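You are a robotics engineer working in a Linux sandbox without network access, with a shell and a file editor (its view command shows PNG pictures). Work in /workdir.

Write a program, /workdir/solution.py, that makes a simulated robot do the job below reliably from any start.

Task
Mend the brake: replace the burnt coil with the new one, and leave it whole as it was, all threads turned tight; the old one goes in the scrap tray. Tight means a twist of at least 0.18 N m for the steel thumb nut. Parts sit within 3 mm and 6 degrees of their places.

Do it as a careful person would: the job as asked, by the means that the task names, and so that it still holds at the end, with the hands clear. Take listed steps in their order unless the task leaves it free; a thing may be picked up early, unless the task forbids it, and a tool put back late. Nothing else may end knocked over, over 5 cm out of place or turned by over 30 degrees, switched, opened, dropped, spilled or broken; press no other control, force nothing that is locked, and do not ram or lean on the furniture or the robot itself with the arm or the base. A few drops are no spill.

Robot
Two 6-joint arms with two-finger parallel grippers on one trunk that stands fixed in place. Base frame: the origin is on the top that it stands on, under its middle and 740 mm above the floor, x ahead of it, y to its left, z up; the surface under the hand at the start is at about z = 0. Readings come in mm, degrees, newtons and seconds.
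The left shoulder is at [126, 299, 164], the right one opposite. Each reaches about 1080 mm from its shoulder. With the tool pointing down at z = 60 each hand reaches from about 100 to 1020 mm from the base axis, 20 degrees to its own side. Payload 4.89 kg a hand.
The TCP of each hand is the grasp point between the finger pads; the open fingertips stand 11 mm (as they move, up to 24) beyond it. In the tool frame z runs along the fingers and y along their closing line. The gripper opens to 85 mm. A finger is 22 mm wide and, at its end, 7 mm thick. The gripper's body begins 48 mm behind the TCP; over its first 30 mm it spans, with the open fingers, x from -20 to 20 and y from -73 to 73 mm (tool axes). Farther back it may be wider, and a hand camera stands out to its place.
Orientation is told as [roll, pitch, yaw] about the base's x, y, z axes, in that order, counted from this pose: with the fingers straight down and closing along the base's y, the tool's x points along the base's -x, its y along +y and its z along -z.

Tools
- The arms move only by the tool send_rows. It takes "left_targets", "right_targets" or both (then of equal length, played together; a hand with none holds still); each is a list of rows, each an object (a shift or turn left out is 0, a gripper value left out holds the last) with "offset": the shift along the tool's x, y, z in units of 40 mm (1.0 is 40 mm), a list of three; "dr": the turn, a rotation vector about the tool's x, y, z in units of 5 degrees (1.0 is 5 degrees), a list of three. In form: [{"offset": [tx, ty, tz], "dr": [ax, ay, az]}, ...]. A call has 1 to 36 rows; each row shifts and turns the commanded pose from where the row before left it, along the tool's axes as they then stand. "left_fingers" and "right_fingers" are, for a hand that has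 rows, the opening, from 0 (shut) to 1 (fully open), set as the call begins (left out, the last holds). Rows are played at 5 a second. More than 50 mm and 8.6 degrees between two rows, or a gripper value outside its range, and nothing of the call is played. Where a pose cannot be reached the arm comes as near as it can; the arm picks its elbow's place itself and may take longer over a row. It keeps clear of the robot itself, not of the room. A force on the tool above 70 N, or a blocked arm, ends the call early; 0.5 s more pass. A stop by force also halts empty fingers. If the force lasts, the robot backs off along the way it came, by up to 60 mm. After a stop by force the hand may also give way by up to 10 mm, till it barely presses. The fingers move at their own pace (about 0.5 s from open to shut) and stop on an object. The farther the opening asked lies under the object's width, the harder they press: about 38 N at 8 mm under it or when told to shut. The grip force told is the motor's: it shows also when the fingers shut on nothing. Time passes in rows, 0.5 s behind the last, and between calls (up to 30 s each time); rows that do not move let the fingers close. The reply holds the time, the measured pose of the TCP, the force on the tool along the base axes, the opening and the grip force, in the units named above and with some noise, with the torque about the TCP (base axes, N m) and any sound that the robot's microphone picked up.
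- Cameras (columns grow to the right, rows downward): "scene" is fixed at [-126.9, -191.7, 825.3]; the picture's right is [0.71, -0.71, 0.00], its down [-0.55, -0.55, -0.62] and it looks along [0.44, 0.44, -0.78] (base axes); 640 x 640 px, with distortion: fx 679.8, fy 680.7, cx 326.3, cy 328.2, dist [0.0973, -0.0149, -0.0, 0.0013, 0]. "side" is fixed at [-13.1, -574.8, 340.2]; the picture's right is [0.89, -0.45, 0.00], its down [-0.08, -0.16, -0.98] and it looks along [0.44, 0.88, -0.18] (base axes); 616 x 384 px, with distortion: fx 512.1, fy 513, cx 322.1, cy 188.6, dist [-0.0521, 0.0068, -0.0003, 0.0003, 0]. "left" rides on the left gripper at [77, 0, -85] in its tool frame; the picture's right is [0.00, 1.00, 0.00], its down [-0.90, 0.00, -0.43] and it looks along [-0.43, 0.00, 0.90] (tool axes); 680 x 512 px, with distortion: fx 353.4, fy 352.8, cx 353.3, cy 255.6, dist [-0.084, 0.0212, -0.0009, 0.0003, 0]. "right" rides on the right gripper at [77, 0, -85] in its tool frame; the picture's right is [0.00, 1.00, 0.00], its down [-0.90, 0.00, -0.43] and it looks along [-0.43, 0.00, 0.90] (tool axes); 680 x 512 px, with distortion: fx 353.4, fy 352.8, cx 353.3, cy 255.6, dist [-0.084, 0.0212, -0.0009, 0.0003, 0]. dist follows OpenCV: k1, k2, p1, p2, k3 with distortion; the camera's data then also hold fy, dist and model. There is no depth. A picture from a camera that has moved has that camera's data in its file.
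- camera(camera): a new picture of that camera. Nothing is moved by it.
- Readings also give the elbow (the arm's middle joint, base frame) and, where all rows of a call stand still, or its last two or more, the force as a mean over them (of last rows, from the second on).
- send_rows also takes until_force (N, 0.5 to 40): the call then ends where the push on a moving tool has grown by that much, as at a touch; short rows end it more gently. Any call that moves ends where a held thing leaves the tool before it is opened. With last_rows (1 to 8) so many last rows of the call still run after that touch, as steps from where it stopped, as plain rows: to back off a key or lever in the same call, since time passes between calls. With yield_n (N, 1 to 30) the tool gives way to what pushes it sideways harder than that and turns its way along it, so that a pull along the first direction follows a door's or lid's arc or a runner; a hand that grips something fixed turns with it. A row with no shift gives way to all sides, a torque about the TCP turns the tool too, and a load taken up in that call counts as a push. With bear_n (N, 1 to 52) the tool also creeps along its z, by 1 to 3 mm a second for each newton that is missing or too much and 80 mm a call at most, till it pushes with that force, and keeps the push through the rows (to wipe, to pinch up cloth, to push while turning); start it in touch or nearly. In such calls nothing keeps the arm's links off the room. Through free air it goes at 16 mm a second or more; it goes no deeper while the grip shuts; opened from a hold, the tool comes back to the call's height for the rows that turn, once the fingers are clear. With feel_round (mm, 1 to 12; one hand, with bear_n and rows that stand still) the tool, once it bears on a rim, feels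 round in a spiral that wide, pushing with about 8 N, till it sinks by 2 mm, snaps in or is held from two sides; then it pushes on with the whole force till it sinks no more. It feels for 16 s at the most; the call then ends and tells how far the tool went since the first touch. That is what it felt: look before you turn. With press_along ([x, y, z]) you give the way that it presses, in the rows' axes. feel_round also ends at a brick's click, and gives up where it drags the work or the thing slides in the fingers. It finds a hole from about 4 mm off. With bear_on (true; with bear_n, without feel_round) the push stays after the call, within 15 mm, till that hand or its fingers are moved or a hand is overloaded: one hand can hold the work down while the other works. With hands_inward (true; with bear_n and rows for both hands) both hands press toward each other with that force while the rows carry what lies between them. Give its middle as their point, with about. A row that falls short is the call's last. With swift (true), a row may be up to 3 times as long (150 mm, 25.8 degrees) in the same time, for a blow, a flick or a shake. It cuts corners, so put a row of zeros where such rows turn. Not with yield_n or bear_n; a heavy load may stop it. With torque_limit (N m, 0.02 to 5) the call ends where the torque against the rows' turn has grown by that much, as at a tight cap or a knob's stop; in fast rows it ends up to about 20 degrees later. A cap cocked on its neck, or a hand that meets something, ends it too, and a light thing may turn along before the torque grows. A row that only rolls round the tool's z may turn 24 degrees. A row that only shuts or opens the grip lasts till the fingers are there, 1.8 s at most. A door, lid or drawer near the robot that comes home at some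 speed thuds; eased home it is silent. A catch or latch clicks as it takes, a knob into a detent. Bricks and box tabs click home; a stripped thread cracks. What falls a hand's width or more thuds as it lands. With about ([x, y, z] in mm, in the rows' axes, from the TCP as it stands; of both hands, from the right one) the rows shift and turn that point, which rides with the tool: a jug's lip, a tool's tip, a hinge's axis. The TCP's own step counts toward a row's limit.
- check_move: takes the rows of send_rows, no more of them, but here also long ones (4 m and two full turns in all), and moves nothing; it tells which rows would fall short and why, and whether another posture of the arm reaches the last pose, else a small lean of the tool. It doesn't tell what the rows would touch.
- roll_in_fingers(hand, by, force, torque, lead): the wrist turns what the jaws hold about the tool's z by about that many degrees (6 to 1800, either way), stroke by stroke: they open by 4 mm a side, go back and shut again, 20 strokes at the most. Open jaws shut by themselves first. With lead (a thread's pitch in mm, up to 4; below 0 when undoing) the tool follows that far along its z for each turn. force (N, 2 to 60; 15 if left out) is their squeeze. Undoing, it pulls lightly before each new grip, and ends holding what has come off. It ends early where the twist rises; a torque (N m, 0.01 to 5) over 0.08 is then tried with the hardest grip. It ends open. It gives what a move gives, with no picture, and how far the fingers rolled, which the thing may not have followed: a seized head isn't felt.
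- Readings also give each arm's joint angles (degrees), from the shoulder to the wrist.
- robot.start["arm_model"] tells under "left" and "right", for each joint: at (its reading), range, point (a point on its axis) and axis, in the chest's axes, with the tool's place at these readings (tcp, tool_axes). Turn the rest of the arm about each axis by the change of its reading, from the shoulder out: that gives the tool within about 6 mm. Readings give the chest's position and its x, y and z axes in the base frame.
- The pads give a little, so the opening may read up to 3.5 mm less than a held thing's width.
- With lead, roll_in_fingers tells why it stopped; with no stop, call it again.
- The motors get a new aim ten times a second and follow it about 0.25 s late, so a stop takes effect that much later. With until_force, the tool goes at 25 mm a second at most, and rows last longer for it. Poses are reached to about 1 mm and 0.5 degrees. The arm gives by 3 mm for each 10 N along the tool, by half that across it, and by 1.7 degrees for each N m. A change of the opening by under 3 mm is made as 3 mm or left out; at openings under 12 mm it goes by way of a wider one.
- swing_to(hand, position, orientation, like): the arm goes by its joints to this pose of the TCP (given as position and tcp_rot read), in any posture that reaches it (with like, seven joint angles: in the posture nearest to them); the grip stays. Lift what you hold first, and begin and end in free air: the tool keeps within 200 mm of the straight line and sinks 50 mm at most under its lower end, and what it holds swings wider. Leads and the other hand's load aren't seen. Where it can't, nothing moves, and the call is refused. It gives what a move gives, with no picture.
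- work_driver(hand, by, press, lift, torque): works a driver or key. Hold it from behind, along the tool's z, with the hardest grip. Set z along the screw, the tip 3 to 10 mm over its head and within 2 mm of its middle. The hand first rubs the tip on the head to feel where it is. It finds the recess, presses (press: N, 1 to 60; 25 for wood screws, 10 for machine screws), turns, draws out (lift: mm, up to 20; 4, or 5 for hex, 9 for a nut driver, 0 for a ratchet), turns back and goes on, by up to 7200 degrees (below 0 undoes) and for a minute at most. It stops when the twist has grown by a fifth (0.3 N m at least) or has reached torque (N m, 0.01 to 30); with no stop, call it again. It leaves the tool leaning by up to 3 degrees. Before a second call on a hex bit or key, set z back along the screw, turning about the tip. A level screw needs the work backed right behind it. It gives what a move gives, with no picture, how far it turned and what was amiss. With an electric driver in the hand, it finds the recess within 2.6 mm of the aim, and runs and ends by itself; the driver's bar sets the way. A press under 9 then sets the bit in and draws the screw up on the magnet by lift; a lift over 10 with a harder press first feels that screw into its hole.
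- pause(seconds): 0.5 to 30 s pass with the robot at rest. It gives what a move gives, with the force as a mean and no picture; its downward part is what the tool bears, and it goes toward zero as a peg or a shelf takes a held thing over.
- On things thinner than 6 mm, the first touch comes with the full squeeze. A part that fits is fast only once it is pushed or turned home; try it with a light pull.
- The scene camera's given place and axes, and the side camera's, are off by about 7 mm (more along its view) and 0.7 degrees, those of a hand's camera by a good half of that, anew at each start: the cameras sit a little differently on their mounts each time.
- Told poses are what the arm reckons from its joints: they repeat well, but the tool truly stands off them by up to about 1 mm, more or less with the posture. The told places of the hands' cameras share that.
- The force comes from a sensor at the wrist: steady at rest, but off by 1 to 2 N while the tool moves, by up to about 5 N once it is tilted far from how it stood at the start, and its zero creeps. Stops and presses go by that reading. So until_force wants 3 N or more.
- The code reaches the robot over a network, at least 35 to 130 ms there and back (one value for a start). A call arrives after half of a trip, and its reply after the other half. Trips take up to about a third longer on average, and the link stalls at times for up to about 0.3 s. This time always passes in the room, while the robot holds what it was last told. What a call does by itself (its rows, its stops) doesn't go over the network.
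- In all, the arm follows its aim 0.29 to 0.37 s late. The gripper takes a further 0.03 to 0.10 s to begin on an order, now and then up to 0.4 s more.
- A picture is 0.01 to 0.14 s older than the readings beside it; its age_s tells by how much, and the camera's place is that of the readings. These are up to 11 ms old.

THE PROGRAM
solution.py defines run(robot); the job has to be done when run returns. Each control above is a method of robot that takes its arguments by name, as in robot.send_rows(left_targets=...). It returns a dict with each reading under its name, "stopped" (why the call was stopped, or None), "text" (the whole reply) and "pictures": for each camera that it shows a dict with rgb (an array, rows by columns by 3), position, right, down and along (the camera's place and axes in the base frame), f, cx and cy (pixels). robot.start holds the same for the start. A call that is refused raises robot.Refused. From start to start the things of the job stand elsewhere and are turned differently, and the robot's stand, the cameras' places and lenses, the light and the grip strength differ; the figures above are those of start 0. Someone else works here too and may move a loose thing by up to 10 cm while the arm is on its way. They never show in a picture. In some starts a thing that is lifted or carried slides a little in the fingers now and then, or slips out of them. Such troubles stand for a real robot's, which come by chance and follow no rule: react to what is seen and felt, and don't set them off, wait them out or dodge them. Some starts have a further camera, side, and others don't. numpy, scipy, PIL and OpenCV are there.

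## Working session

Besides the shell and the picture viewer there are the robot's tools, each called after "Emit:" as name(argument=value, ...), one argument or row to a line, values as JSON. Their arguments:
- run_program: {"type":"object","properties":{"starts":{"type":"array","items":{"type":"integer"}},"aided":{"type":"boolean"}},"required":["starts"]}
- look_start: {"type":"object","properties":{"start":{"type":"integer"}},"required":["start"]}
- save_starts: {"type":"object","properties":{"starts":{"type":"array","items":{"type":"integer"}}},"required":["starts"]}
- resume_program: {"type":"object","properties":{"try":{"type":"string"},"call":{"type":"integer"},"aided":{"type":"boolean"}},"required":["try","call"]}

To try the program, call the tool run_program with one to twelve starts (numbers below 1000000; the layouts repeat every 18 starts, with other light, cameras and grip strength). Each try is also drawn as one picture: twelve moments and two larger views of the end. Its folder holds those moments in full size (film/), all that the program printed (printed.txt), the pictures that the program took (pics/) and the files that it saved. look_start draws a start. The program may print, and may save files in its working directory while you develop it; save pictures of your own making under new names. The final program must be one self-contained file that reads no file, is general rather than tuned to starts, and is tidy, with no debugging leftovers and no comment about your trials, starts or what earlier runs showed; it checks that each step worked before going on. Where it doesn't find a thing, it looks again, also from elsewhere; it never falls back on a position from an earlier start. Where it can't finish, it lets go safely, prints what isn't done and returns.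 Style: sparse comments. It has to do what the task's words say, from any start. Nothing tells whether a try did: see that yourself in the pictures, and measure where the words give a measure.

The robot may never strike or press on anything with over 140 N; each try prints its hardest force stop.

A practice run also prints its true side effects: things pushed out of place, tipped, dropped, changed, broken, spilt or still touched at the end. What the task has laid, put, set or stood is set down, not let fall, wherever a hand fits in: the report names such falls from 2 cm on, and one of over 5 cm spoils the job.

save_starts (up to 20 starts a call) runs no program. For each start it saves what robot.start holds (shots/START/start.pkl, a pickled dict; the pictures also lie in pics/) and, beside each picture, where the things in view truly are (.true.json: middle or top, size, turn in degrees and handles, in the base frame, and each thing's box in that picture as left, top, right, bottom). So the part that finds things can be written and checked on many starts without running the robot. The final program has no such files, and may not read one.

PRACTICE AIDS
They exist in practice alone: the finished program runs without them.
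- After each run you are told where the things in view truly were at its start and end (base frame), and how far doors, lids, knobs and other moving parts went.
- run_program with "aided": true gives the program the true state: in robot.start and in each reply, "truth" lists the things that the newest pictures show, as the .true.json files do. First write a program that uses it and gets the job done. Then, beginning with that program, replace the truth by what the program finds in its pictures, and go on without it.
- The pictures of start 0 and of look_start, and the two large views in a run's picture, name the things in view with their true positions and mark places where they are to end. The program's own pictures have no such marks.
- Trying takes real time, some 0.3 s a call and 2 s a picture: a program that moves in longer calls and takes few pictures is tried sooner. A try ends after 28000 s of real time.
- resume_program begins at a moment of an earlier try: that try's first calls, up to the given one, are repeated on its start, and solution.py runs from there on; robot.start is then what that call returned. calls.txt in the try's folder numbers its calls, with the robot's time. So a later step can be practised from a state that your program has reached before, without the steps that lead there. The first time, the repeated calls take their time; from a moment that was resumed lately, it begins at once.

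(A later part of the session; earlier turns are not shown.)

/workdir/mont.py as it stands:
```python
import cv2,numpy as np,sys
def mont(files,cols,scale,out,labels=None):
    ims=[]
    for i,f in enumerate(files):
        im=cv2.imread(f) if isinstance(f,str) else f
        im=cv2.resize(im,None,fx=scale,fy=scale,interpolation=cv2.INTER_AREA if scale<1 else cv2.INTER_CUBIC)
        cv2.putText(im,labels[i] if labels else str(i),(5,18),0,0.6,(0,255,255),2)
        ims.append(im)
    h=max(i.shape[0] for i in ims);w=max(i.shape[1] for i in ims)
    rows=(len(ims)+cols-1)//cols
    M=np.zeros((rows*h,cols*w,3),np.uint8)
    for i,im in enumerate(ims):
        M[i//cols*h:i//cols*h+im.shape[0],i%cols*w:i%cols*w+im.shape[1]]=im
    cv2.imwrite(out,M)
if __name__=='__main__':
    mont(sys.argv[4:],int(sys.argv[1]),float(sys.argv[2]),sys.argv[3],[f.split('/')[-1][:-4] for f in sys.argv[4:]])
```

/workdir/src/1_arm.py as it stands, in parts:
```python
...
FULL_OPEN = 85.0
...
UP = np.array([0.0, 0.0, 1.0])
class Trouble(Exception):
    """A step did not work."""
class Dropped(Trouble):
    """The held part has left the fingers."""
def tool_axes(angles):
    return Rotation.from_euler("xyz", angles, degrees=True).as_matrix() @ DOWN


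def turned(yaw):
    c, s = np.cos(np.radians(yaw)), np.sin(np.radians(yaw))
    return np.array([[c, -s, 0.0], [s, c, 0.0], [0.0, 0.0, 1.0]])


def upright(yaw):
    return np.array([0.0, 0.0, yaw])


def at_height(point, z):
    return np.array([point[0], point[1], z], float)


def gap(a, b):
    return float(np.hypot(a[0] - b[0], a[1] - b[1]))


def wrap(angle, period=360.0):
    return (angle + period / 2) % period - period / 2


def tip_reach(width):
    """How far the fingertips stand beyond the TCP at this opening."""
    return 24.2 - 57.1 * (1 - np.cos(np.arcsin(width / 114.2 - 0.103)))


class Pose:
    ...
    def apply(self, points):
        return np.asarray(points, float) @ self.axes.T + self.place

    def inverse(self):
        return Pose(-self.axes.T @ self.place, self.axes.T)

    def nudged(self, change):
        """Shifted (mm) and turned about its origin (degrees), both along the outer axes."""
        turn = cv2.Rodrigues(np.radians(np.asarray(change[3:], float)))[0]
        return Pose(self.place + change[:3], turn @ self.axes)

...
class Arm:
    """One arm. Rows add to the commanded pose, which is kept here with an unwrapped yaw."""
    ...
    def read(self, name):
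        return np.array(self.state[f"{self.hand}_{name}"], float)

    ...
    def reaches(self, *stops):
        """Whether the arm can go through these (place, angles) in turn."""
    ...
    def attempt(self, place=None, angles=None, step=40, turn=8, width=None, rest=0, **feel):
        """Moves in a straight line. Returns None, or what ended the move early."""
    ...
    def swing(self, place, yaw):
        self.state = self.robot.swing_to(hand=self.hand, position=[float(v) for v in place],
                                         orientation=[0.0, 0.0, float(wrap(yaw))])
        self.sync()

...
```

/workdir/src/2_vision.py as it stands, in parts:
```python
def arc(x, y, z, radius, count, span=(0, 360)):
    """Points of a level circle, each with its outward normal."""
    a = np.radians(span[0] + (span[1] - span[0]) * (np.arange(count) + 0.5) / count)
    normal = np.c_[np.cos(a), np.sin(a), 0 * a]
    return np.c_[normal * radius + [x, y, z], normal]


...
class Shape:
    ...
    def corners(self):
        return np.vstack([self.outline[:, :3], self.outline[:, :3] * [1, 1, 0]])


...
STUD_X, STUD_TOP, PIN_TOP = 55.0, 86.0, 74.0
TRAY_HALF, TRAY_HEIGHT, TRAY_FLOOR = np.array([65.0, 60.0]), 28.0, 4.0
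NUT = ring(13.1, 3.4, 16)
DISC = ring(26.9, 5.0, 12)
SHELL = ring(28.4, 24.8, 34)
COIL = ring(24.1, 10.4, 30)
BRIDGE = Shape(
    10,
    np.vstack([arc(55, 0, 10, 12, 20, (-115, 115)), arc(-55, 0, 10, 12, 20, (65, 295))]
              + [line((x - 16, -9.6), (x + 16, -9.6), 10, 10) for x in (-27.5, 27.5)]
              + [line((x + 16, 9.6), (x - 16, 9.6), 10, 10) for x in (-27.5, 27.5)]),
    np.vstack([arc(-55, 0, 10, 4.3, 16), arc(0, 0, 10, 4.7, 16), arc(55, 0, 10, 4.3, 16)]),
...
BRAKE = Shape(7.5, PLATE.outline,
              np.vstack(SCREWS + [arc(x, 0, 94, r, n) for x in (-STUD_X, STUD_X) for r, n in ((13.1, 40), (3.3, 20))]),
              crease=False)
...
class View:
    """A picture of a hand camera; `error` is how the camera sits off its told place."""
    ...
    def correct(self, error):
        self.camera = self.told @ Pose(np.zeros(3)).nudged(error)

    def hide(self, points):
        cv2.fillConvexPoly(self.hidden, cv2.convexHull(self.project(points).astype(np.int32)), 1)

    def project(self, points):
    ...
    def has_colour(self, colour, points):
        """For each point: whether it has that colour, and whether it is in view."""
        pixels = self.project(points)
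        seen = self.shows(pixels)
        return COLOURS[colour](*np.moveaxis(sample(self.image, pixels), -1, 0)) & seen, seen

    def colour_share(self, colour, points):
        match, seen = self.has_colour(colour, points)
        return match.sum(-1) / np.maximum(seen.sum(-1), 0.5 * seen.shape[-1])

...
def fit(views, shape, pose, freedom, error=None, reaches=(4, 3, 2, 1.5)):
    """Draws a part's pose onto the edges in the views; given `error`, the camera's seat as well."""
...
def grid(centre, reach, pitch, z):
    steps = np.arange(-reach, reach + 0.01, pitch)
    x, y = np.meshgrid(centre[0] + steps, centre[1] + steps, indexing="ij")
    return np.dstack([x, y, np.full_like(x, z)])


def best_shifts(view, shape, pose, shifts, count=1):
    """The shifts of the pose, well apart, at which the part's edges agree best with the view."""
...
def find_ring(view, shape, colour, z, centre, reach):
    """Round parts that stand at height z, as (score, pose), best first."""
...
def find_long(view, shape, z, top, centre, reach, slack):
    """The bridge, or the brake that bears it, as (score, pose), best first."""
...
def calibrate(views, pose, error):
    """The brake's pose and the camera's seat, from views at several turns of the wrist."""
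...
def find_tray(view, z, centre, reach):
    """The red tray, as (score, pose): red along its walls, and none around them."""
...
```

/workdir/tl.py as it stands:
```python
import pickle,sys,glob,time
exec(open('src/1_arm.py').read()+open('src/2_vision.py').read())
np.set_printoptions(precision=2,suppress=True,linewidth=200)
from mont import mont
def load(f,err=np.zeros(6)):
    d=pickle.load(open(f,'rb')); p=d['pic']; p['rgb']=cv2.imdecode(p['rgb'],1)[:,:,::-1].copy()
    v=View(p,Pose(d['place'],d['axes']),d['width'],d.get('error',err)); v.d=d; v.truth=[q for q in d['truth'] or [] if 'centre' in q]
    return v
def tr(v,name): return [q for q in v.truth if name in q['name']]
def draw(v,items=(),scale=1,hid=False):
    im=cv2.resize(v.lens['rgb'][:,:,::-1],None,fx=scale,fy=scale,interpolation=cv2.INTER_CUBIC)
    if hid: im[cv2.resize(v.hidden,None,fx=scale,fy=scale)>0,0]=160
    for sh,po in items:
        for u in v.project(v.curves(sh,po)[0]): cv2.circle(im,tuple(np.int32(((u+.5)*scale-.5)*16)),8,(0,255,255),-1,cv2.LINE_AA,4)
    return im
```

View /workdir/v/a.png

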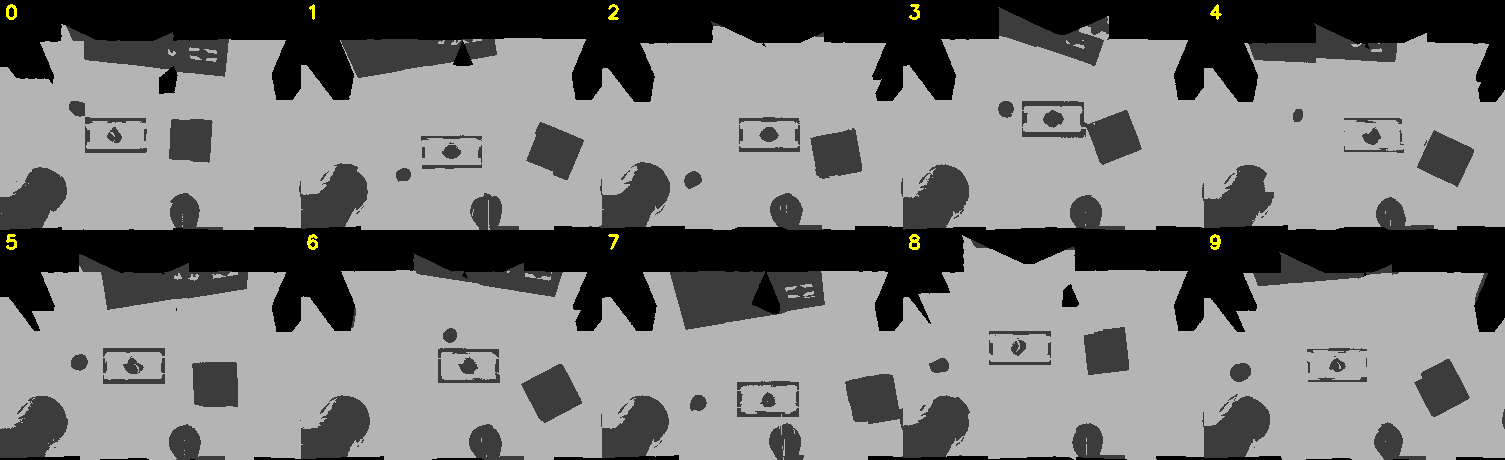

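```bash
cd /workdir && cat > src/3_job.py <<'E'


CARRY = 138.0
LEFT_PARK = (([480, 560, 480], 0), ([250, 790, 540], 60), ([-50, 800, 560], 120), ([-292, 652, 560], 165))
SURVEY = ([300, -120, 320], [300, 250, 320])
STRAIGHT_DOWN = 25.0
WORKSPACE = (300.0, 100.0), 450.0
TIGHT = 0.3


class Part:
    """`tips` is how high over its foot the fingertips grip a part, `aside` how far from its middle."""

    def __init__(self, name, shape, colour, width, seat, tips, aside=0.0):
        self.name, self.shape, self.colour, self.width = name, shape, colour, width
        self.seat, self.tips, self.aside = Pose(seat), tips, aside
        self.pose = self.held = self.parked_yaw = None
        self.seated = True

    def grip(self, angles):
        """Where the TCP has to be to grip the part."""
        axes, half = tool_axes(angles), (self.shape.height - self.tips) / 2
        pads = self.pose.place + UP * (self.tips + half + 11 * abs(axes[2, 0]))
        return pads - axes[:, 2] * (tip_reach(self.width) - half) - axes[:, 0] * self.aside

    def carrier(self, place, angles):
        """Where the TCP has to be for the held part to stand at this place."""
        return place - tool_axes(angles) @ self.held.place

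    @property
    def pitch(self):
        """The tool's pitch at which the held part is upright."""
        up = self.held.axes[:, 2]
        return float(np.degrees(np.arctan2(up[0], -up[2])))

    @property
    def opening(self):
        return self.width + 16


def gripper_balls(width):
    """The open gripper and its camera as balls (x, y, z, radius) in the tool's frame."""
    tip = tip_reach(width)
    fingers = [(x, side * y, z, r) for side in (-1, 1)
               for x, y, z, r in ((-6, width / 2 + 4, tip - 5, 7), (6, width / 2 + 4, tip - 5, 7),
                                  (0, width / 2 + 8, tip - 25, 14), (0, width / 2 + 18, tip - 48, 19), (0, 48, -62, 26))]
    return np.array(fingers + [(0, 0, -95, 48), (77, 0, -95, 38)], float)


def clearance(balls, columns):
    apart = balls[:, None, :3] - columns
    apart[..., 2] = apart[..., 2].clip(0)
    return float((np.linalg.norm(apart, axis=2) - balls[:, 3:]).min())


class Job:
    def __init__(self, robot):
        self.robot, self.arm = robot, Arm(robot, "right")
        self.error = np.zeros(6)
        self.nuts = [Part("thumb nut", NUT, "steel", 26, (x, 0, 78), 2.5) for x in (-STUD_X, STUD_X)]
        self.bridge = Part("bridge", BRIDGE, "orange", 19.5, (0, 0, 68), 2.0, aside=27.0)
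        self.disc = Part("brake disc", DISC, "brown", 54, (0, 0, 54), 2.5)
        self.shell = Part("coil shell", SHELL, "steel", 57, (0, 0, 20), 10)
        self.burnt = Part("burnt coil", COIL, "burnt", 48, (0, 0, 20), 8)
        self.coil = Part("new coil", COIL, "white", 47, (0, 0, 20), 8)
        self.coil.seated = False
        self.parts = self.nuts + [self.bridge, self.disc, self.shell, self.burnt, self.coil]
        self.brake = self.tray = self.load = None

    # Moving

    def go(self, place=None, angles=None, **how):
        """Like Arm.attempt, but it notices when the load is lost."""
        cause = self.arm.attempt(place, angles, **how)
        if self.load and self.arm.width < self.load.width - 6:
            part, self.load = self.load, None
            part.pose = Pose(at_height((self.arm.pose @ part.held).place, self.level), part.pose.axes)
            part.seated = False
            raise Dropped(f"the {part.name} slipped out of the fingers")
        return cause

    def move(self, place=None, angles=None, **how):
        cause = self.go(place, angles, **how)
        if cause:
            raise Trouble(f"a move ended early ({cause})")

    def rise(self, height=CARRY, **how):
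        if self.arm.place[2] < height - 2:
            self.move(at_height(self.arm.place, height), step=16, **how)

    def hover(self, place, angles, height=CARRY, **how):
        self.rise(min(height, CARRY))
        self.move(at_height(place, height), angles, step=30, turn=8 if self.load else 8.5, rest=2, **how)

    def lower(self, place, beyond=5.0, force=4.0):
        """Down to a place, the last of the way slowly. Returns how far over it the tool touched something."""
        cause = None
        if self.arm.place[2] > place[2] + 12:
            cause = self.go(place + 8 * UP, step=5, until_force=force + 2)
        cause = cause or self.go(place - beyond * UP, step=1.5, until_force=force)
        if cause not in (None, "touch"):
            raise Trouble(f"a move ended early ({cause})")
        return self.arm.pose.place[2] - place[2] if cause else None

    def can_work(self, place, angles):
        around = [(place + shift, angles) for shift in ((0, 0, 0), (6, 6, 0), (-6, 6, 0), (-6, -6, 0), (6, -6, -4))]
        return self.arm.reaches((at_height(place, CARRY), angles), *around)

    def yaws(self, first, period):
        """The yaws in the wrist's range, nearest to the present one first."""
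        heading = self.arm.heading
        yaws = [yaw for yaw in first + period * np.arange(-720 // period, 720 // period) if abs(yaw - heading) < 190]
        return sorted(yaws, key=lambda yaw: abs(yaw - self.arm.yaw) + 2 * max(0, abs(yaw - heading) - 120))

    # Seeing

    def look(self):
        picture = self.robot.camera(camera="right")["pictures"]["right"]
        return View(picture, self.arm.pose, self.arm.width, self.error)

    def survey(self):
        left = Arm(self.robot, "left")
        self.move(at_height(self.arm.place, 360), width=FULL_OPEN)
        for place, yaw in LEFT_PARK:
            left.swing(place, yaw)
        views = []
        for place in SURVEY:
            self.move(place, [0, STRAIGHT_DOWN, 0], rest=2)
            views.append(self.look())
        found = [item for view in views for item in find_long(view, BRAKE, 0, 78, *WORKSPACE, 10)]
        score, rough = max(found, key=lambda item: item[0], default=(0, None))
        if score < 0.4:
            raise Trouble("the brake was not found")
        close = []
        for angles, height in [([0, STRAIGHT_DOWN, 0], 170)] + [(upright(yaw), 150) for yaw in (-90, 0, 180, 90)]:
            if self.arm.reaches((at_height(rough.place, height), angles)):
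                self.hover(rough.place, angles, height)
                close.append(self.look())
        self.brake, self.error = calibrate(close, rough, self.error)
        if len(close) < 3 or min(view.score(BRAKE, self.brake) for view in close) < 0.45:
            raise Trouble("the brake could not be measured")
        self.brake = Pose(self.brake.place, turned(self.brake.yaw))
        self.level = self.brake.place[2]
        for view in views:
            view.correct(self.error)
        for part in self.parts:
            part.pose = self.brake @ part.seat
        self.tray = max((find_tray(view, self.level, *WORKSPACE) for view in views), key=lambda item: item[0])[1]
        found = [item for view in views for item in self.sightings(view, self.coil, *WORKSPACE)]
        self.coil.pose = max(found, key=lambda item: item[0])[1]
        self.map_bench(views + close)

    def map_bench(self, views):
        """Notes where the bench is bare, and takes all that is not known as tall."""
        plane = grid(*WORKSPACE, 5, self.level)
        bare = np.any([view.has_colour("bench", plane)[0] for view in views], 0)
        known = np.linalg.norm(plane - self.coil.pose.place, axis=2) < 55
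        for pose, half in ((self.brake, (95, 55)), (self.tray, TRAY_HALF)):
            known |= (np.abs(pose.inverse().apply(plane))[..., :2] < np.add(half, 20)).all(2)
        taken = cv2.morphologyEx((~bare & ~known).astype(np.uint8), cv2.MORPH_OPEN, np.ones((3, 3), np.uint8))
        rim = taken > cv2.erode(taken, np.ones((3, 3), np.uint8))
        self.fixtures = plane[rim] + 200 * UP
        self.spots = plane[::2, ::2][taken[::2, ::2] == 0]

    def columns(self, but):
        """All that stands on the bench, as points of its top."""
        plate = np.array([(x, y, 12) for x in np.linspace(-95, 95, 20) for y in np.linspace(-55, 55, 12)], float)
        plate[(np.abs(plate[:, :2]) < (82, 42)).all(1), 2] = 22
        plate[(np.abs(plate[:, :2]) < (68, 16)).all(1), 2] = 95
        plate[np.linalg.norm(plate[:, :2], axis=1) < 30, 2] = 78
        tray = [(x, y, TRAY_HEIGHT) for x in np.linspace(-65, 65, 14) for y in np.linspace(-60, 60, 13)]
        loose = [part.pose.apply(np.vstack([part.shape.outline[::2, :3], part.shape.face[::3]]))
                 for part in self.parts if not part.seated and part is not but]
        return np.vstack([self.fixtures, self.brake.apply(plate), self.tray.apply(tray)] + loose)

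    def sightings(self, view, part, centre, reach):
        """Where the part may stand on the bench, as (score, pose), best first."""
        if part is self.bridge:
            found = find_long(view, BRIDGE, self.level, self.level + 10, centre, reach + 70, 6)
            found = [(score, pose.nudged([0, 0, 0, 0, 0, 180 * (abs(wrap(pose.yaw - part.pose.yaw)) > 90)]))
                     for score, pose in found]
        else:
            around = arc(0, 0, 0, part.width / 2 + 14, 24)[:, :3]
            found = [(score, Pose(pose.place, part.pose.axes))
                     for score, pose in find_ring(view, part.shape, part.colour, self.level, centre, reach)
                     if view.colour_share("bench", pose.apply(around)) > 0.3]
        twins = [other.pose.place for other in self.parts if other is not part and other.shape is part.shape]
        return [(score, pose) for score, pose in found
                if score > 0.5 and all(np.linalg.norm(pose.place - twin) > 10 for twin in twins)]

    def search(self, part, view):
        """Finds a loose part anew: in this view, then from higher up, then all over the bench."""
        last = part.pose.place
        stations = [None, at_height(last, 280)] + list(SURVEY)
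        for station in stations:
            if station is not None:
                angles = [0, STRAIGHT_DOWN, 0]
                if not self.arm.reaches((station, angles)):
                    continue
                self.hover(station, angles, station[2])
                view = self.look()
            found = self.sightings(view, part, *((last, 130) if station is None else WORKSPACE))
            if found:
                part.pose = max(found, key=lambda item: item[0] - gap(item[1].place, last) / 1000)[1]
                return
        raise Trouble(f"the {part.name} was not found")

    def study_grip(self, part, expected):
        """Measures how a part that still stands at a known height lies in the fingers."""
        view = self.look()
        shifts = grid((0, 0), 4, 0.3, 0).reshape(-1, 3)
        pose = fit([view], part.shape, best_shifts(view, part.shape, expected, shifts)[0][1], [2, 2, 0, 0, 0, 2])
        part.held = view.tool.inverse() @ pose
        part.image = view.tool.inverse() @ fit([view], part.shape, pose, [2, 2, 2, 2, 2, 2], reaches=(2, 1.5))
        return view.score(part.shape, pose)

    def check_grip(self, part, view):
        """Measures whether the held part has slid. Returns how far it has."""
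        pose, axes = view.tool @ part.image, view.tool.axes
        if view.score(part.shape, pose) < 0.6:
            shifts = np.array([axes @ (x, 0, z) for x in np.arange(-10, 10, 0.5) for z in np.arange(-6, 14, 0.5)])
            trials = [best_shifts(view, part.shape, pose.nudged(np.r_[0, 0, 0, axes[:, 1] * tilt]), shifts)[0]
                      for tilt in range(-20, 21, 4)]
            pose = max(trials, key=lambda item: item[0])[1]
        image = view.tool.inverse() @ fit([view], part.shape, pose, [2, 2, 2, 2, 2, 2])
        slid = np.linalg.norm(image.apply(part.shape.corners()) - part.image.apply(part.shape.corners()), axis=1).max()
        if slid > 1:
            part.held, part.image = image @ part.image.inverse() @ part.held, image
        view.hide((view.tool @ part.image).apply(part.shape.corners() * 1.04))
        return slid

    # Handling

    def plan_grip(self, part):
        """The tool's angles for gripping a part: in reach, and as clear of other things as may be."""
        if part.seated:
            options = [upright(yaw) for yaw in self.yaws(self.brake.yaw, 180)]
        else:
            yaws = self.yaws(part.pose.yaw, 180) if part is self.bridge else self.yaws(part.parked_yaw or 0, 15)
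            if part.parked_yaw is not None:
                yaws.sort(key=lambda yaw: abs(yaw - part.parked_yaw))
            options = [np.array([0, pitch, yaw]) for pitch in (0, -10, 10, -18, 18) for yaw in yaws]
            columns = self.columns(part)
            options.sort(key=lambda angles: abs(angles[1]) / 2 - min(self.room(part, part.grip(angles), angles, columns), 8))
        for angles in options:
            if self.can_work(part.grip(angles), angles):
                return angles
        raise Trouble(f"the {part.name} is out of reach")

    @staticmethod
    def room(part, place, angles, columns):
        balls = gripper_balls(part.opening)
        balls[:, :3] = Pose(place, tool_axes(angles)).apply(balls[:, :3])
        return clearance(balls, columns)

    def take(self, part):
        """Grips a part and lifts it."""
        for _ in range(6):
            angles = self.plan_grip(part)
            self.hover(part.grip(angles), angles, width=part.opening)
            if not part.seated:
                last = part.pose
                self.search(part, self.look())
                if gap(last.place, part.pose.place) > 8 or self.arm.place[2] > CARRY + 2:
                    continue
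                if part is self.bridge:
                    angles[2] += wrap(part.pose.yaw - angles[2], 180)
                self.move(at_height(part.grip(angles), part.shape.height + 55), angles, step=16, until_force=8)
            if self.lower(part.grip(angles), beyond=0) is None:
                self.go(width=0, rest=3)
                if abs(self.arm.width - part.width) < 3 and self.study_grip(part, part.pose) > 0.4:
                    self.load = part
                    self.move(self.arm.place + 12 * UP, step=4)
                    part.seated = False
                    self.rise()
                    return
                self.go(width=part.opening, rest=2)
            self.rise()
        raise Trouble(f"the {part.name} could not be gripped")

    def let_go(self):
        part, self.load = self.load, None
        part.pose = self.arm.pose @ part.held
        part.pose = Pose(part.pose.place, turned(part.pose.yaw))
        self.move(width=part.opening, rest=2)
        self.rise(rest=2)

    def free_spots(self, part):
        """Places on the bench where the held part and the hand have room, nearest first."""
        columns = self.columns(part)
        if not self.coil.seated and part is not self.coil:
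            columns = np.vstack([columns, self.coil.pose.apply(arc(0, 0, 30, 45, 24)[:, :3])])
        outline = part.held.apply(part.shape.outline[::4, :3] * [1, 1, 0])
        yaws = self.yaws(self.arm.yaw, 45)[:5]
        for spot in sorted(self.spots, key=lambda spot: gap(spot, self.brake.place + [40, 0, 0])):
            if spot[0] < 110 or np.linalg.norm(columns[:, :2] - spot[:2], axis=1).min() < 30:
                continue
            near = columns[np.linalg.norm(columns[:, :2] - spot[:2], axis=1) < 170]
            for yaw in yaws:
                angles = np.array([0, part.pitch, yaw])
                place = part.carrier(spot, angles)
                body = np.c_[Pose(place, tool_axes(angles)).apply(outline), np.zeros(len(outline))]
                if not len(near) or (clearance(body, near) > 22 and self.room(part, place, angles, near) > 15):
                    if self.can_work(place, angles):
                        yield spot, angles
                    break

    def park(self, part):
        """Sets the held part down on a bare piece of the bench."""
        for _ in range(6):
            spot, angles = next(self.free_spots(part), (None, None))
            if spot is None:
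                break
            self.hover(part.carrier(spot, angles), angles)
            view = self.look()
            self.check_grip(part, view)
            ground = Pose(spot, view.tool.axes @ part.held.axes).apply(part.shape.outline[:, :3] * [1, 1, 0])
            ground = at_height(spot, self.level) + np.vstack([(ground - spot) * [k, k, 0] for k in (0.5, 1, 1.25)])
            bare, seen = view.has_colour("bench", ground)
            if (seen & ~bare).sum() < 6:
                angles[1] = part.pitch
                self.move(at_height(part.carrier(spot, angles), self.arm.place[2]), angles)
                over = self.lower(part.carrier(spot, angles), beyond=8)
                if over is not None and over < 6:
                    part.parked_yaw = angles[2]
                    self.let_go()
                    part.pose.place[2] = self.level
                    return
                self.rise()
            self.fixtures = np.vstack([self.fixtures, arc(*spot[:2], 35, 30, 12)[:, :3]])
        raise Trouble(f"no free place was found for the {part.name}")

    def scrap(self, part):
        """Sets the held part down in the tray."""
        for _ in range(5):
            options = ([0, part.pitch + lean, yaw] for lean in (0, -10, 10, -18, 18) for yaw in self.yaws(self.tray.yaw, 45))
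            floor = self.tray.place + UP * TRAY_FLOOR
            angles = next((np.array(a) for a in options if self.can_work(part.carrier(floor, a), a)), None)
            if angles is None:
                raise Trouble("the scrap tray is out of reach")
            self.hover(part.carrier(floor, angles), angles, 190)
            view = self.look()
            self.check_grip(part, view)
            score, self.tray = find_tray(view, self.level, self.tray.place, 120)
            if gap(self.tray.place, floor) > 15:
                continue
            self.move(at_height(self.arm.place, 110), step=16)
            over = self.lower(part.carrier(floor, angles), beyond=8)
            if over is not None and over < 14:
                self.let_go()
                return
            self.rise()
        raise Trouble("the burnt coil could not be set down in the tray")

    def fit_in(self, part):
        """Lowers the held part into its seat."""
        seat = self.brake @ part.seat
        turn = (self.arm.pose @ part.held).yaw - self.arm.yaw
        yaws = sorted(self.yaws(self.brake.yaw, 180), key=lambda yaw: part is not self.coil and abs(wrap(yaw + turn - seat.yaw)) > 90)
        angles = next(a for a in (np.array([0, part.pitch, yaw]) for yaw in yaws) if self.can_work(part.carrier(seat.place, a), a))
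        for _ in range(4):
            self.hover(part.carrier(seat.place, angles), angles)
            self.check_grip(part, self.look())
            angles[1] = part.pitch
            if part is self.bridge:
                angles[2] += wrap(seat.yaw - (Pose(UP, tool_axes(angles)) @ part.held).yaw, 180)
            place = part.carrier(seat.place, angles)
            self.move(at_height(place, place[2] + STUD_TOP + 6 - part.seat.place[2]), angles, step=8)
            over = self.lower(place)
            print("seat", part.name, over)
            if over is not None and over < 2:
                self.let_go()
                part.pose, part.seated = seat, True
                return
            self.rise()
        raise Trouble(f"the {part.name} would not go into its seat")

    # Threads

    def stroke_ends(self, place):
        """The yaws between which the wrist can turn at this place."""
        heading, ends = self.arm.heading, []
        for way in (-1, 1):
            ends.append(next((heading + way * span for span in (165, 135, 105, 75, 45)
                              if self.arm.reaches((place, upright(heading)), (place, upright(heading + way * span)))), heading))
        if ends[1] - ends[0] < 90:
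            raise Trouble("there is no room to turn the thumb nut")
        return ends

    def holds(self):
        """Tries with a light pull whether the gripped nut is on its thread."""
        self.go(rest=3)
        place, height, force = self.arm.place.copy(), self.arm.pose.place[2], self.arm.read("contact_force")[2]
        self.go(place + 2.5 * UP, rest=3)
        rise, pull = self.arm.pose.place[2] - height, force - self.arm.read("contact_force")[2]
        print(f"[{rise:.1f} {pull:.1f}]", end="")
        if rise > 1.5 and pull < 4:
            return False
        self.go(place)
        return True

    def unscrew(self, nut):
        self.hover(nut.pose.place, upright(self.yaws(self.brake.yaw, 180)[0]), width=nut.width + 10)
        view = self.look()
        nut.pose = fit([view], NUT, nut.pose, [1, 1, 0, 0, 0, 0])
        nut.seat = self.brake.inverse() @ nut.pose
        place = nut.grip(upright(0))
        low, high = self.stroke_ends(place)
        self.move(angles=upright(low), turn=23)
        if self.lower(place, beyond=0) is not None:
            raise Trouble("the fingers do not fit round the thumb nut")
        for _ in range(int(12 * 360 / (high - low))):
            self.go(width=0, rest=3)
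            if abs(self.arm.width - nut.width) > 3:
                raise Trouble("the thumb nut is not between the fingers")
            place = place + UP * (high - low) / 360
            self.move(place, upright(high), turn=23)
            if not self.holds():
                nut.pose = Pose(self.arm.pose.place + nut.pose.place - nut.grip(upright(0)), nut.pose.axes)
                self.study_grip(nut, nut.pose)
                self.load, nut.seated = nut, False
                self.rise()
                return
            self.go(width=nut.width + 10, rest=2)
            self.move(angles=upright(low), turn=23)
        raise Trouble("the thumb nut would not come off")

    def work(self):
        self.survey()
        for nut in self.nuts:
            self.unscrew(nut)
            self.park(nut)
        for part in (self.bridge, self.disc, self.shell):
            self.take(part)
            self.park(part)
        self.take(self.burnt)
        self.scrap(self.burnt)
        for part in (self.coil, self.shell, self.disc, self.bridge):
            self.take(part)
            self.fit_in(part)


def run(robot):
    Job(robot).work()
E
cat > src/dev_hooks.py <<'E'


import pickle as _pk, sys as _sys, traceback as _tb
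np.set_printoptions(precision=2, suppress=True, linewidth=200)
_LOG = open('log.txt', 'w', buffering=1)
_N = [0]
def _say(*a, **k): _print(*a, file=_LOG, **k)
_print = print
print = _say
def _state(job):
    return {k: v for k, v in job.__dict__.items() if k not in ('robot', 'arm')}
class _Robot:
    def __init__(self, robot): self._r = robot; self.calls = 0; self.last = None
    def __getattr__(self, n):
        f = getattr(self._r, n)
        if n in ('start', 'Refused') or not callable(f): return f
        def g(**k):
            self.calls += 1
            r = f(**k); self.last = r
            if r.get('stopped') and 'as much as was asked' not in r['stopped'] and 'torque grew' not in r['stopped']: _say('   STOP', self.calls, n, r['stopped'])
            return r
        return g
def _look(self):
    reply = self.robot.camera(camera='right')
    p = dict(reply['pictures']['right']); p['rgb'] = cv2.imencode('.png', p['rgb'][:, :, ::-1])[1]
    who = _sys._getframe(1).f_code.co_name
    held = self.load and (self.load.name, self.load.held.place, self.load.held.axes)
    _pk.dump(dict(pic=p, place=self.arm.pose.place, axes=self.arm.pose.axes, width=self.arm.width, truth=reply.get('truth'), error=self.error, who=who, held=held, call=self.robot.calls, level=getattr(self, 'level', 0)), open(f'p{_N[0]:03d}.pkl', 'wb'))
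    self._pic = _N[0]; _N[0] += 1
    return View(reply['pictures']['right'], self.arm.pose, self.arm.width, self.error)
Job.look = _look
def _wrap(name, depth):
    f = getattr(Job, name, None)
    if f is None: return
    def g(self, *a, **k):
        part = next((x for x in a if isinstance(x, Part)), None)
        if depth == 0: _say(f'{name} {part.name if part else ""} call {self.robot.calls} t {self.arm.state["clock"]:.0f} pic {_N[0]}')
        try: r = f(self, *a, **k)
        except Trouble as e:
            _say(f'  !! {name}: {e} call {self.robot.calls} pic {_N[0]} at {self.arm.pose.place}'); raise
        if name in ('study_grip', 'check_grip'):
            _say(f'  {name} p{self._pic} {r:.2f} w {self.arm.width:.1f} held {part.held.place} pitch {part.pitch:.1f} image {part.image.place - part.held.place}')
        elif name == 'lower': _say(f'  lower {a[0]} -> {r if r is None else round(r, 2)}')
        elif name == 'search': _say(f'  search p{self._pic} {part.pose.place}')
        elif name == 'survey': _say('  brake', self.brake.place, round(self.brake.yaw, 2), 'err', self.error)
        return r
    setattr(Job, name, g)
for _n in ('survey', 'take', 'park', 'scrap', 'fit_in', 'unscrew', 'screw_on', 'stand_up', 'inspect'): _wrap(_n, 0)
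for _n in ('study_grip', 'check_grip', 'lower', 'search'): _wrap(_n, 1)
_run = run
def run(robot):
    try: _run(_Robot(robot))
    except Exception:
        _say(_tb.format_exc()); _print(_tb.format_exc()[-300:])
E
cat > build.sh <<'E'
#!/bin/sh
# usage: build.sh [dev [extra files]]
cd /workdir
if [ "$1" = dev ]; then shift; cat src/1_arm.py src/2_vision.py src/3_job.py "$@" src/dev_hooks.py > solution.py
else cat src/1_arm.py src/2_vision.py src/3_job.py > solution.py; fi
python -c "import ast;ast.parse(open('solution.py').read())"
E
chmod +x build.sh && ./build.sh dev
```

```text
(no output)
```

Emit:
run_program(
  starts=[0],
  aided=true,
)

```text
start 0: the program ran to its end; ended at 549 s after 310 calls; force stops 0; side effects: none; picture: runs/013_start0/film.png
truly, at the start (base frame, mm): spool brake body middle [225.0, 200.0, 43.0], turned -90.0 degrees; new coil middle [303.0, 309.0, 15.0], turned -17.0 degrees; steel coil shell middle [225.0, 200.0, 37.0], turned -90.0 degrees; lined brake disc middle [225.0, 200.0, 60.0], turned -90.0 degrees; orange brake bridge middle [225.0, 200.0, 73.0], turned -90.0 degrees; steel thumb nut middle [225.0, 255.0, 86.0], turned -90.0 degrees; steel thumb nut middle [225.0, 145.0, 86.0], turned -90.0 degrees; scrap tray top [209.0, -18.0, 4.0], turned -94.0 degrees; leaflet middle [513.0, 74.0, 133.0], turned -96.0 degrees; scrap tray middle [209.0, -18.0, 14.0], turned -94.0 degrees
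truly, at the end (base frame, mm): spool brake body middle [225.0, 200.0, 43.0], turned -90.0 degrees; new coil middle [225.0, 200.0, 35.0], turned -2.0 degrees; steel coil shell middle [225.0, 200.0, 37.0], turned -90.0 degrees; lined brake disc middle [225.0, 200.0, 60.0], turned -105.0 degrees; orange brake bridge middle [226.0, 200.0, 73.0], turned -90.0 degrees; steel thumb nut middle [329.0, 197.0, 8.0], turned 65.0 degrees; steel thumb nut middle [117.0, 196.0, 8.0], turned -119.0 degrees; scrap tray middle [209.0, -18.0, 14.0], turned -94.0 degrees; leaflet middle [513.0, 74.0, 133.0], turned -96.0 degrees
```

```bash
cd /workdir && cat runs/013_start0/log.txt; tail -2 runs/013_start0/calls.txt
```

```text
survey  call 0 t 0 pic 0
  brake [224.48 200.55  -0.62] -90.04 err [ 0.64 -2.52  6.07  0.27 -0.31  0.15]
unscrew thumb nut call 24 t 34 pic 7
  lower [224.34 255.28 103.63] -> None
[0.0 6.7][0.1 4.4][0.0 6.3][0.0 6.6][0.0 4.1][0.0 4.3][2.2 0.1]  study_grip p8 0.74 w 25.5 held [ 2.46 -0.93 26.26] pitch -0.0 image [-0.12  0.12  0.39]
park thumb nut call 79 t 146 pic 9
  check_grip p9 0.49 w 25.5 held [ 2.46 -0.93 26.26] pitch -0.0 image [-0.12  0.12  0.39]
  lower [329.14 197.52  25.63] -> 4.07
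unscrew thumb nut call 87 t 160 pic 10
  lower [224.53 145.41 103.63] -> None
[0.0 4.7][0.0 5.8][0.1 5.3][0.0 7.2][0.0 4.4][0.0 7.0][2.6 0.0]  study_grip p11 0.78 w 25.5 held [ 2.03 -0.81 26.25] pitch 0.1 image [-0.35  0.07  0.62]
park thumb nut call 142 t 273 pic 12
  check_grip p12 11.27 w 25.5 held [-5.47  0.27 33.26] pitch 5.7 image [-0.41  0.07  0.59]
  lower [118.67 198.26  33.02] -> -3.42
take bridge call 150 t 292 pic 13
  lower [224.5  227.55  93.45] -> None
  study_grip p13 0.82 w 20.0 held [27.48  0.59 25.48] pitch -0.1 image [ 0.12 -0.    0.36]
park bridge call 158 t 304 pic 14
  check_grip p14 0.78 w 20.0 held [27.48  0.59 25.48] pitch -0.1 image [ 0.12 -0.    0.36]
  lower [219.83 388.97  24.9 ] -> -0.0
take brake disc call 166 t 319 pic 15
  lower [224.48 200.55  76.03] -> None
  study_grip p15 0.52 w 53.9 held [-0.04  0.53 22.42] pitch -0.0 image [ 0.55  0.05 -0.71]
park brake disc call 174 t 331 pic 16
  check_grip p16 4.18 w 53.9 held [-1.18  0.85 24.72] pitch 3.6 image [ 0.59  0.05 -0.68]
  lower [110.86 269.66  24.13] -> -1.83
take coil shell call 182 t 348 pic 17
  lower [224.48 200.55  48.91] -> None
  study_grip p17 0.71 w 56.8 held [-0.02  0.65 29.22] pitch 0.0 image [-0.11 -0.08 -0.28]
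park coil shell call 190 t 361 pic 18
  check_grip p18 0.55 w 56.8 held [-0.02  0.65 29.22] pitch 0.0 image [-0.11 -0.08 -0.28]
  lower [110.48 130.44  28.6 ] -> 0.5
take burnt coil call 198 t 376 pic 19
  lower [224.48 200.55  48.63] -> None
  study_grip p19 0.43 w 48.1 held [-0.02  0.93 28.53] pitch -0.1 image [-0.67  0.    0.46]
scrap burnt coil call 206 t 390 pic 20
  check_grip p20 1.38 w 48.1 held [-0.59  0.6  29.11] pitch 1.4 image [-0.68  0.    0.44]
  lower [209.56 -18.68  32.48] -> -0.08
take new coil call 214 t 405 pic 21
  search p21 [302.13 309.71  -0.62]
  lower [302.13 309.71  28.79] -> None
  study_grip p22 0.83 w 48.1 held [ 0.55  1.27 30.03] pitch -0.1 image [-1.   -0.05  0.76]
fit_in new coil call 224 t 422 pic 23
  check_grip p23 1.24 w 48.1 held [ 0.39  0.85 30.1 ] pitch 1.8 image [-1.03 -0.05  0.72]
  lower [225.33 201.88  49.45] -> 9.05
seat new coil 9.05275114774922
  check_grip p24 0.48 w 48.1 held [ 0.39  0.85 30.1 ] pitch 1.8 image [-1.03 -0.05  0.72]
  lower [225.33 201.88  49.45] -> 0.55
seat new coil 0.5527511477492197
take coil shell call 237 t 444 pic 25
  search p25 [110.27 130.5   -0.62]
  lower [110.27 130.5   28.91] -> None
  study_grip p26 0.84 w 56.8 held [ 0.19  0.3  31.52] pitch -0.2 image [-0.05 -0.06 -0.29]
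fit_in coil shell call 247 t 460 pic 27
  check_grip p27 0.64 w 56.8 held [ 0.19  0.3  31.52] pitch -0.2 image [-0.05 -0.06 -0.29]
  lower [224.79 200.63  50.9 ] -> -0.2
seat coil shell -0.2005776981190479
take brake disc call 255 t 473 pic 28
  search p28 [107.89 268.88  -0.62]
  lower [107.89 268.88  22.03] -> None
  study_grip p29 0.60 w 51.9 held [ 0.46  0.98 23.62] pitch 0.1 image [-0.02  0.02  0.02]
fit_in brake disc call 266 t 489 pic 30
  check_grip p30 1.75 w 51.9 held [-0.68  0.9  24.3 ] pitch 1.4 image [-0.02  0.02  0.02]
  lower [225.39 200.48  77.69] -> 4.81
seat brake disc 4.80859027541689
  check_grip p31 0.57 w 51.9 held [-0.68  0.9  24.3 ] pitch 1.4 image [-0.02  0.02  0.02]
  lower [225.39 200.48  77.69] -> -0.19
seat brake disc -0.19140972458311012
take bridge call 280 t 509 pic 32
  search p32 [199.27 370.05  -0.62]
  lower [221.63 392.77  19.52] -> 5.88
  search p33 [199.26 370.13  -0.62]
  lower [218.22 389.35  25.45] -> None
  study_grip p34 0.88 w 20.0 held [26.74  0.75 26.58] pitch -0.1 image [0.1  0.09 0.35]
fit_in bridge call 302 t 538 pic 35
  check_grip p35 0.39 w 20.0 held [26.74  0.75 26.58] pitch -0.1 image [0.1  0.09 0.35]
  lower [225.22 227.25  94.  ] -> 0.2
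seat bridge 0.20000001028228098
309 547.6 s send_rows
310 549.4 s send_rows
```

```bash
cd /workdir && cat >> tl.py <<'E'
SH={'thumb nut':NUT,'bridge':BRIDGE,'brake disc':DISC,'coil shell':SHELL,'burnt coil':COIL,'new coil':COIL}
TN={'thumb nut':'thumb nut','bridge':'bridge','brake disc':'disc','coil shell':'shell','burnt coil':'burnt','new coil':'new coil'}
def crop(v,items,centre,half,scale):
    im=draw(v,items,scale); u=np.int32(v.project(centre)*scale); h=int(half*scale)
    im=cv2.copyMakeBorder(im,h,h,h,h,0); return np.ascontiguousarray(im[u[1]:u[1]+2*h,u[0]:u[0]+2*h])
def P(run,k): return load(glob.glob(f'runs/{run}/p{k:03d}.pkl')[0])
E
cat > t6.py <<'E'
from tl import *
R='013_start0'; ims=[];L=[]
for k in (8,9,11,12,15,16,19,20,22,23,29,30):
    v=P(R,k); 
    if v.d['held'] is None: h=P(R,k+1).d['held']
    else: h=v.d['held']
    po=v.tool@Pose(h[1],h[2]); sh=SH[h[0]]
    t=sorted(tr(v,TN[h[0]]),key=lambda q:gap(q['centre'],po.place))
    print(k,h[0],v.tool.place,[(v.tool.inverse().apply(np.array(q['centre'])-[0,0,sh.height/2]),q['tilt']) for q in t[:1]])
    s=4 if sh is NUT else 2
    ims.append(crop(v,[(sh,po)],po.apply([0,0,sh.height]),240/s/1.3,s));L.append(str(k))
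mont(ims,4,1,'v/a.png',L)
E
python t6.py
```

```text
8 thumb nut [224.4 255.5 116.7] [(array([-0.64,  0.06, 29.7 ]), 0)]
9 thumb nut [329.  196.9 138.3] [(array([-0.69,  0.47, 29.3 ]), 0)]
11 thumb nut [225.2 145.7 116.3] [(array([-0.69,  0.2 , 29.3 ]), 0)]
12 thumb nut [120.7 201.5 137.8] [(array([-0.62, -0.02, 28.8 ]), 0)]
15 brake disc [224.5 201.   75.8] [(array([ 1. , -0.5, 21.8]), 0)]
16 brake disc [110.4 269.  138.2] [(array([ 0.99, -0.57, 22.2 ]), 0)]
19 burnt coil [224.9 200.5  47.9] [(array([ 0.55, -0.24, 27.9 ]), 0)]
20 burnt coil [210.7 -18.1 189.3] [(array([ 1.03, -0.51, 28.29]), 0)]
22 new coil [302.5 310.4  29.4] [(array([ 1.53,  0.02, 29.4 ]), 0)]
23 new coil [226.3 201.3 139.2] [(array([ 1.4 ,  0.25, 29.2 ]), 0)]
29 brake disc [108.2 269.4  23. ] [(array([ 1.27, -0.56, 23.  ]), 0)]
30 brake disc [226.6 201.  138.8] [(array([ 0.96,  0.56, 22.8 ]), 0)]
```

View /workdir/v/a.png

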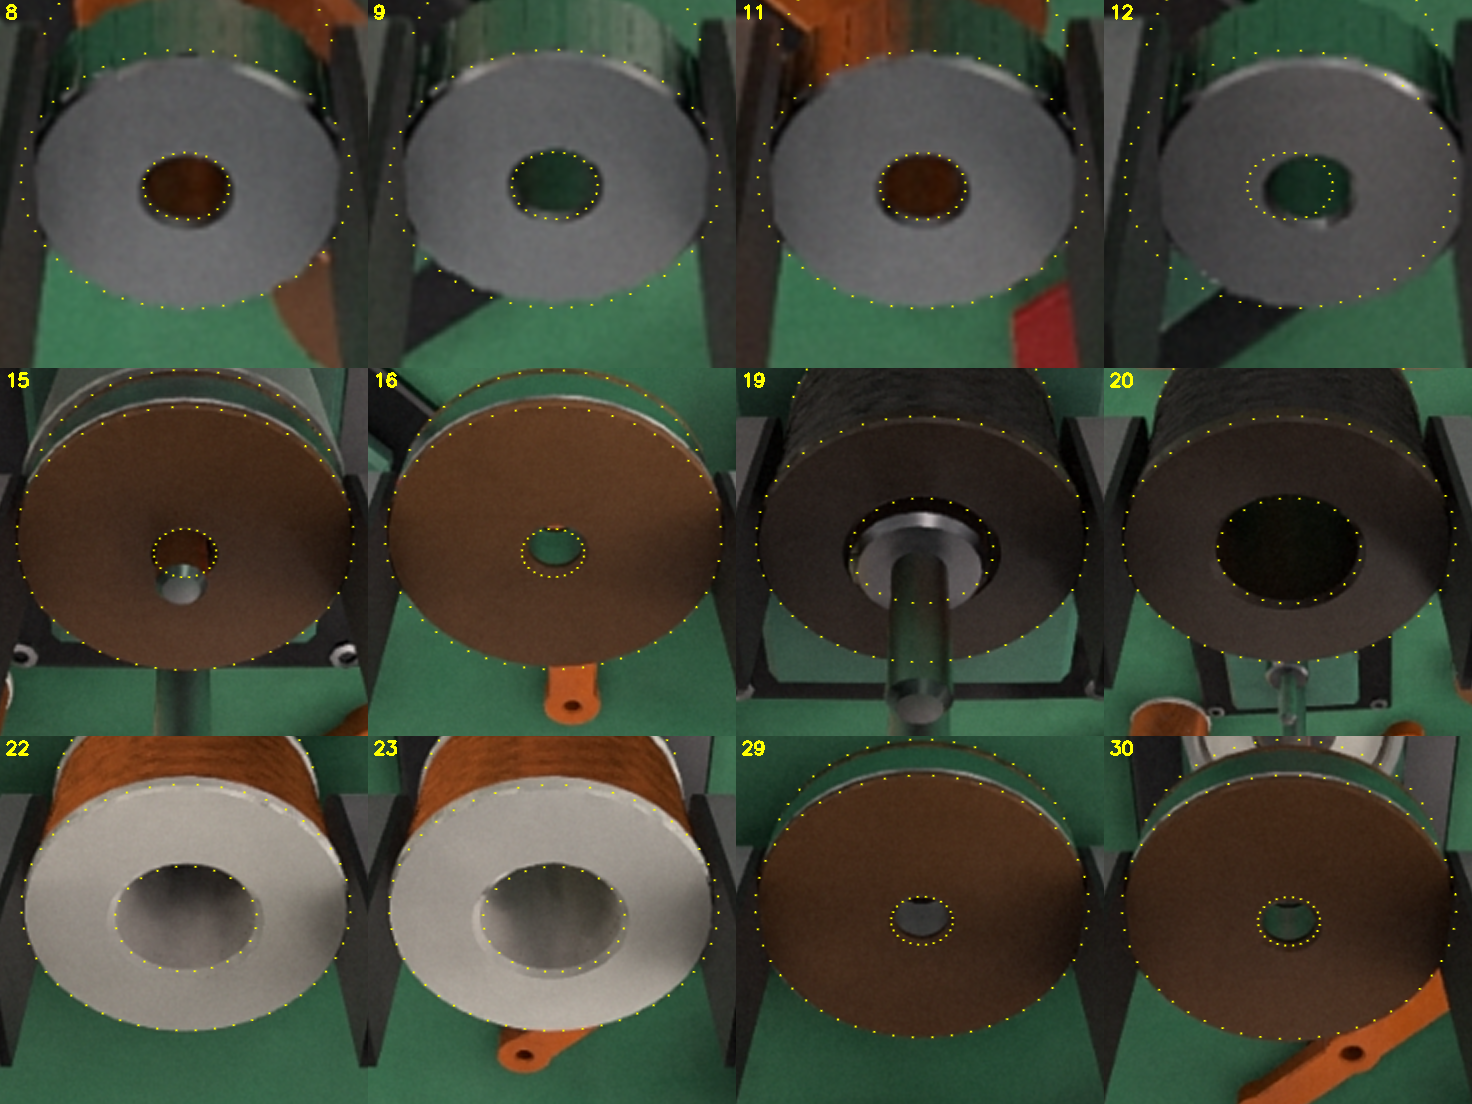

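```bash
cd /workdir && python - <<'E'
import re
s=open('src/3_job.py').read()
s=s.replace("""        part.held = view.tool.inverse() @ pose
""","""        part.held = view.tool.inverse() @ expected
        part.held.place[1] = 0
""")
s=s.replace("        if slid > 1:\n","        if slid > 1000:\n")
s=s.replace("""            over = self.lower(place)
            print("seat", part.name, over)
""","""            over = self.lower(place)
            if over is not None and over > 2:
                over = self.lower(place, force=10)
""")
s=s.replace("""        print(f"[{rise:.1f} {pull:.1f}]", end="")""","""        print(f"[{place[2]:.1f} {height:.1f} {force:.1f} | {rise:.1f} {pull:.1f}]", end="")""")
s=s.replace("""    def can_work(self, place, angles):
        around = [(place + shift, angles) for shift in ((0, 0, 0), (6, 6, 0), (-6, 6, 0), (-6, -6, 0), (6, -6, -4))]""","""    def can_work(self, place, angles, margin=5):
        around = [(place + np.multiply(way, margin), angles) for way in ((0, 0, 0), (1, 1, 0), (-1, 1, 0), (-1, -1, 0), (1, -1, -0.5))]""")
s=s.replace("if self.can_work(place, angles):\n                        yield","if self.can_work(place, angles, 25):\n                        yield")
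s=s.replace("options = [np.array([0, pitch, yaw]) for pitch in (0, -10, 10, -18, 18) for yaw in yaws]","options = [np.array([0, pitch, yaw]) for pitch in part.leans for yaw in yaws]")
s=s.replace("        self.seated = True\n","        self.seated = True\n        self.leans = (0, -10, 10, -18, 18) if shape.height > 20 else (0,)\n")
open('src/3_job.py','w').write(s)
s=open('src/dev_hooks.py').read()
s=s.replace("""def _state(job):
    return {k: v for k, v in job.__dict__.items() if k not in ('robot', 'arm')}
""","""def _enc(v, job):
    if isinstance(v, Pose): return ('Pose', v.place, v.axes)
    if isinstance(v, Part): return ('Part', job.parts.index(v))
    return v
def _dec(v, job):
    if isinstance(v, tuple) and len(v) and isinstance(v[0], str) and v[0] == 'Pose': return Pose(v[1], v[2])
    if isinstance(v, tuple) and len(v) and isinstance(v[0], str) and v[0] == 'Part': return job.parts[v[1]]
    return v
def _state(job):
    own = {k: _enc(v, job) for k, v in job.__dict__.items() if k not in ('robot', 'arm', 'nuts', 'parts', 'bridge', 'disc', 'shell', 'burnt', 'coil')}
    parts = [{k: _enc(v, job) for k, v in p.__dict__.items() if k in ('pose', 'held', 'image', 'seat', 'seated', 'parked_yaw')} for p in job.parts]
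    arm = {k: v for k, v in job.arm.__dict__.items() if k not in ('robot', 'state')}
    arm['state'] = {k: v for k, v in job.arm.state.items() if k != 'pictures'}
    _pk.dump((own, parts, arm), open(f'state{job.robot.calls}.pkl', 'wb'))
def _resume(robot, folder, call):
    own, parts, arm = _pk.load(open(f'/workdir/runs/{folder}/state{call}.pkl', 'rb'))
    init = Arm.__init__
    def fake(self, robot, hand): self.__dict__.update(arm); self.robot = robot
    Arm.__init__ = fake; job = Job(robot); Arm.__init__ = init
    job.__dict__.update({k: _dec(v, job) for k, v in own.items()})
    for p, d in zip(job.parts, parts): p.__dict__.update({k: _dec(v, job) for k, v in d.items()})
    robot.calls = call
    return job
""")
s=s.replace("        if depth == 0: _say(","        if depth == 0: _state(self); _say(")
s=s.replace("""elif name == 'lower': _say(f'  lower {a[0]} -> {r if r is None else round(r, 2)}')""","""elif name == 'lower': _say(f'  lower {a[0]} -> {r if r is None else round(r, 2)} F {self.arm.read("contact_force")}')""")
open('src/dev_hooks.py','w').write(s)
E
./build.sh dev
cat > slides.py <<'E'
# truth-based pose of the held part in each picture pair
from tl import *
import os
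for R in sorted(glob.glob(f'runs/{sys.argv[1]}_start*'),key=lambda r:int(r.split('start')[1])):
    out=[]; prev=None
    for f in sorted(glob.glob(R+'/p[0-9]*.pkl')):
        d=pickle.load(open(f,'rb')); T=Pose(d['place'],d['axes'])
        if d['held'] and prev:
            n=d['held'][0]; res=[]
            for e in (prev,d):
                Te=Pose(e['place'],e['axes']); t=sorted([q for q in e['truth'] if TN[n] in q['name'] and 'centre' in q],key=lambda q:np.linalg.norm(q['centre']-Te.place))
                res.append((Te.inverse().apply(t[0]['centre']),t[0]['tilt']) if t else None)
            if all(res):
                dd=res[1][0]-res[0][0]
                if np.abs(dd).max()>1.4 or abs(res[1][1]-res[0][1])>1: out.append(f"{f[-8:-4]} {n} d{dd} tilt {res[0][1]}->{res[1][1]}")
        prev=d
    print(R[5:],out)
E
```

```text
(no output)
```

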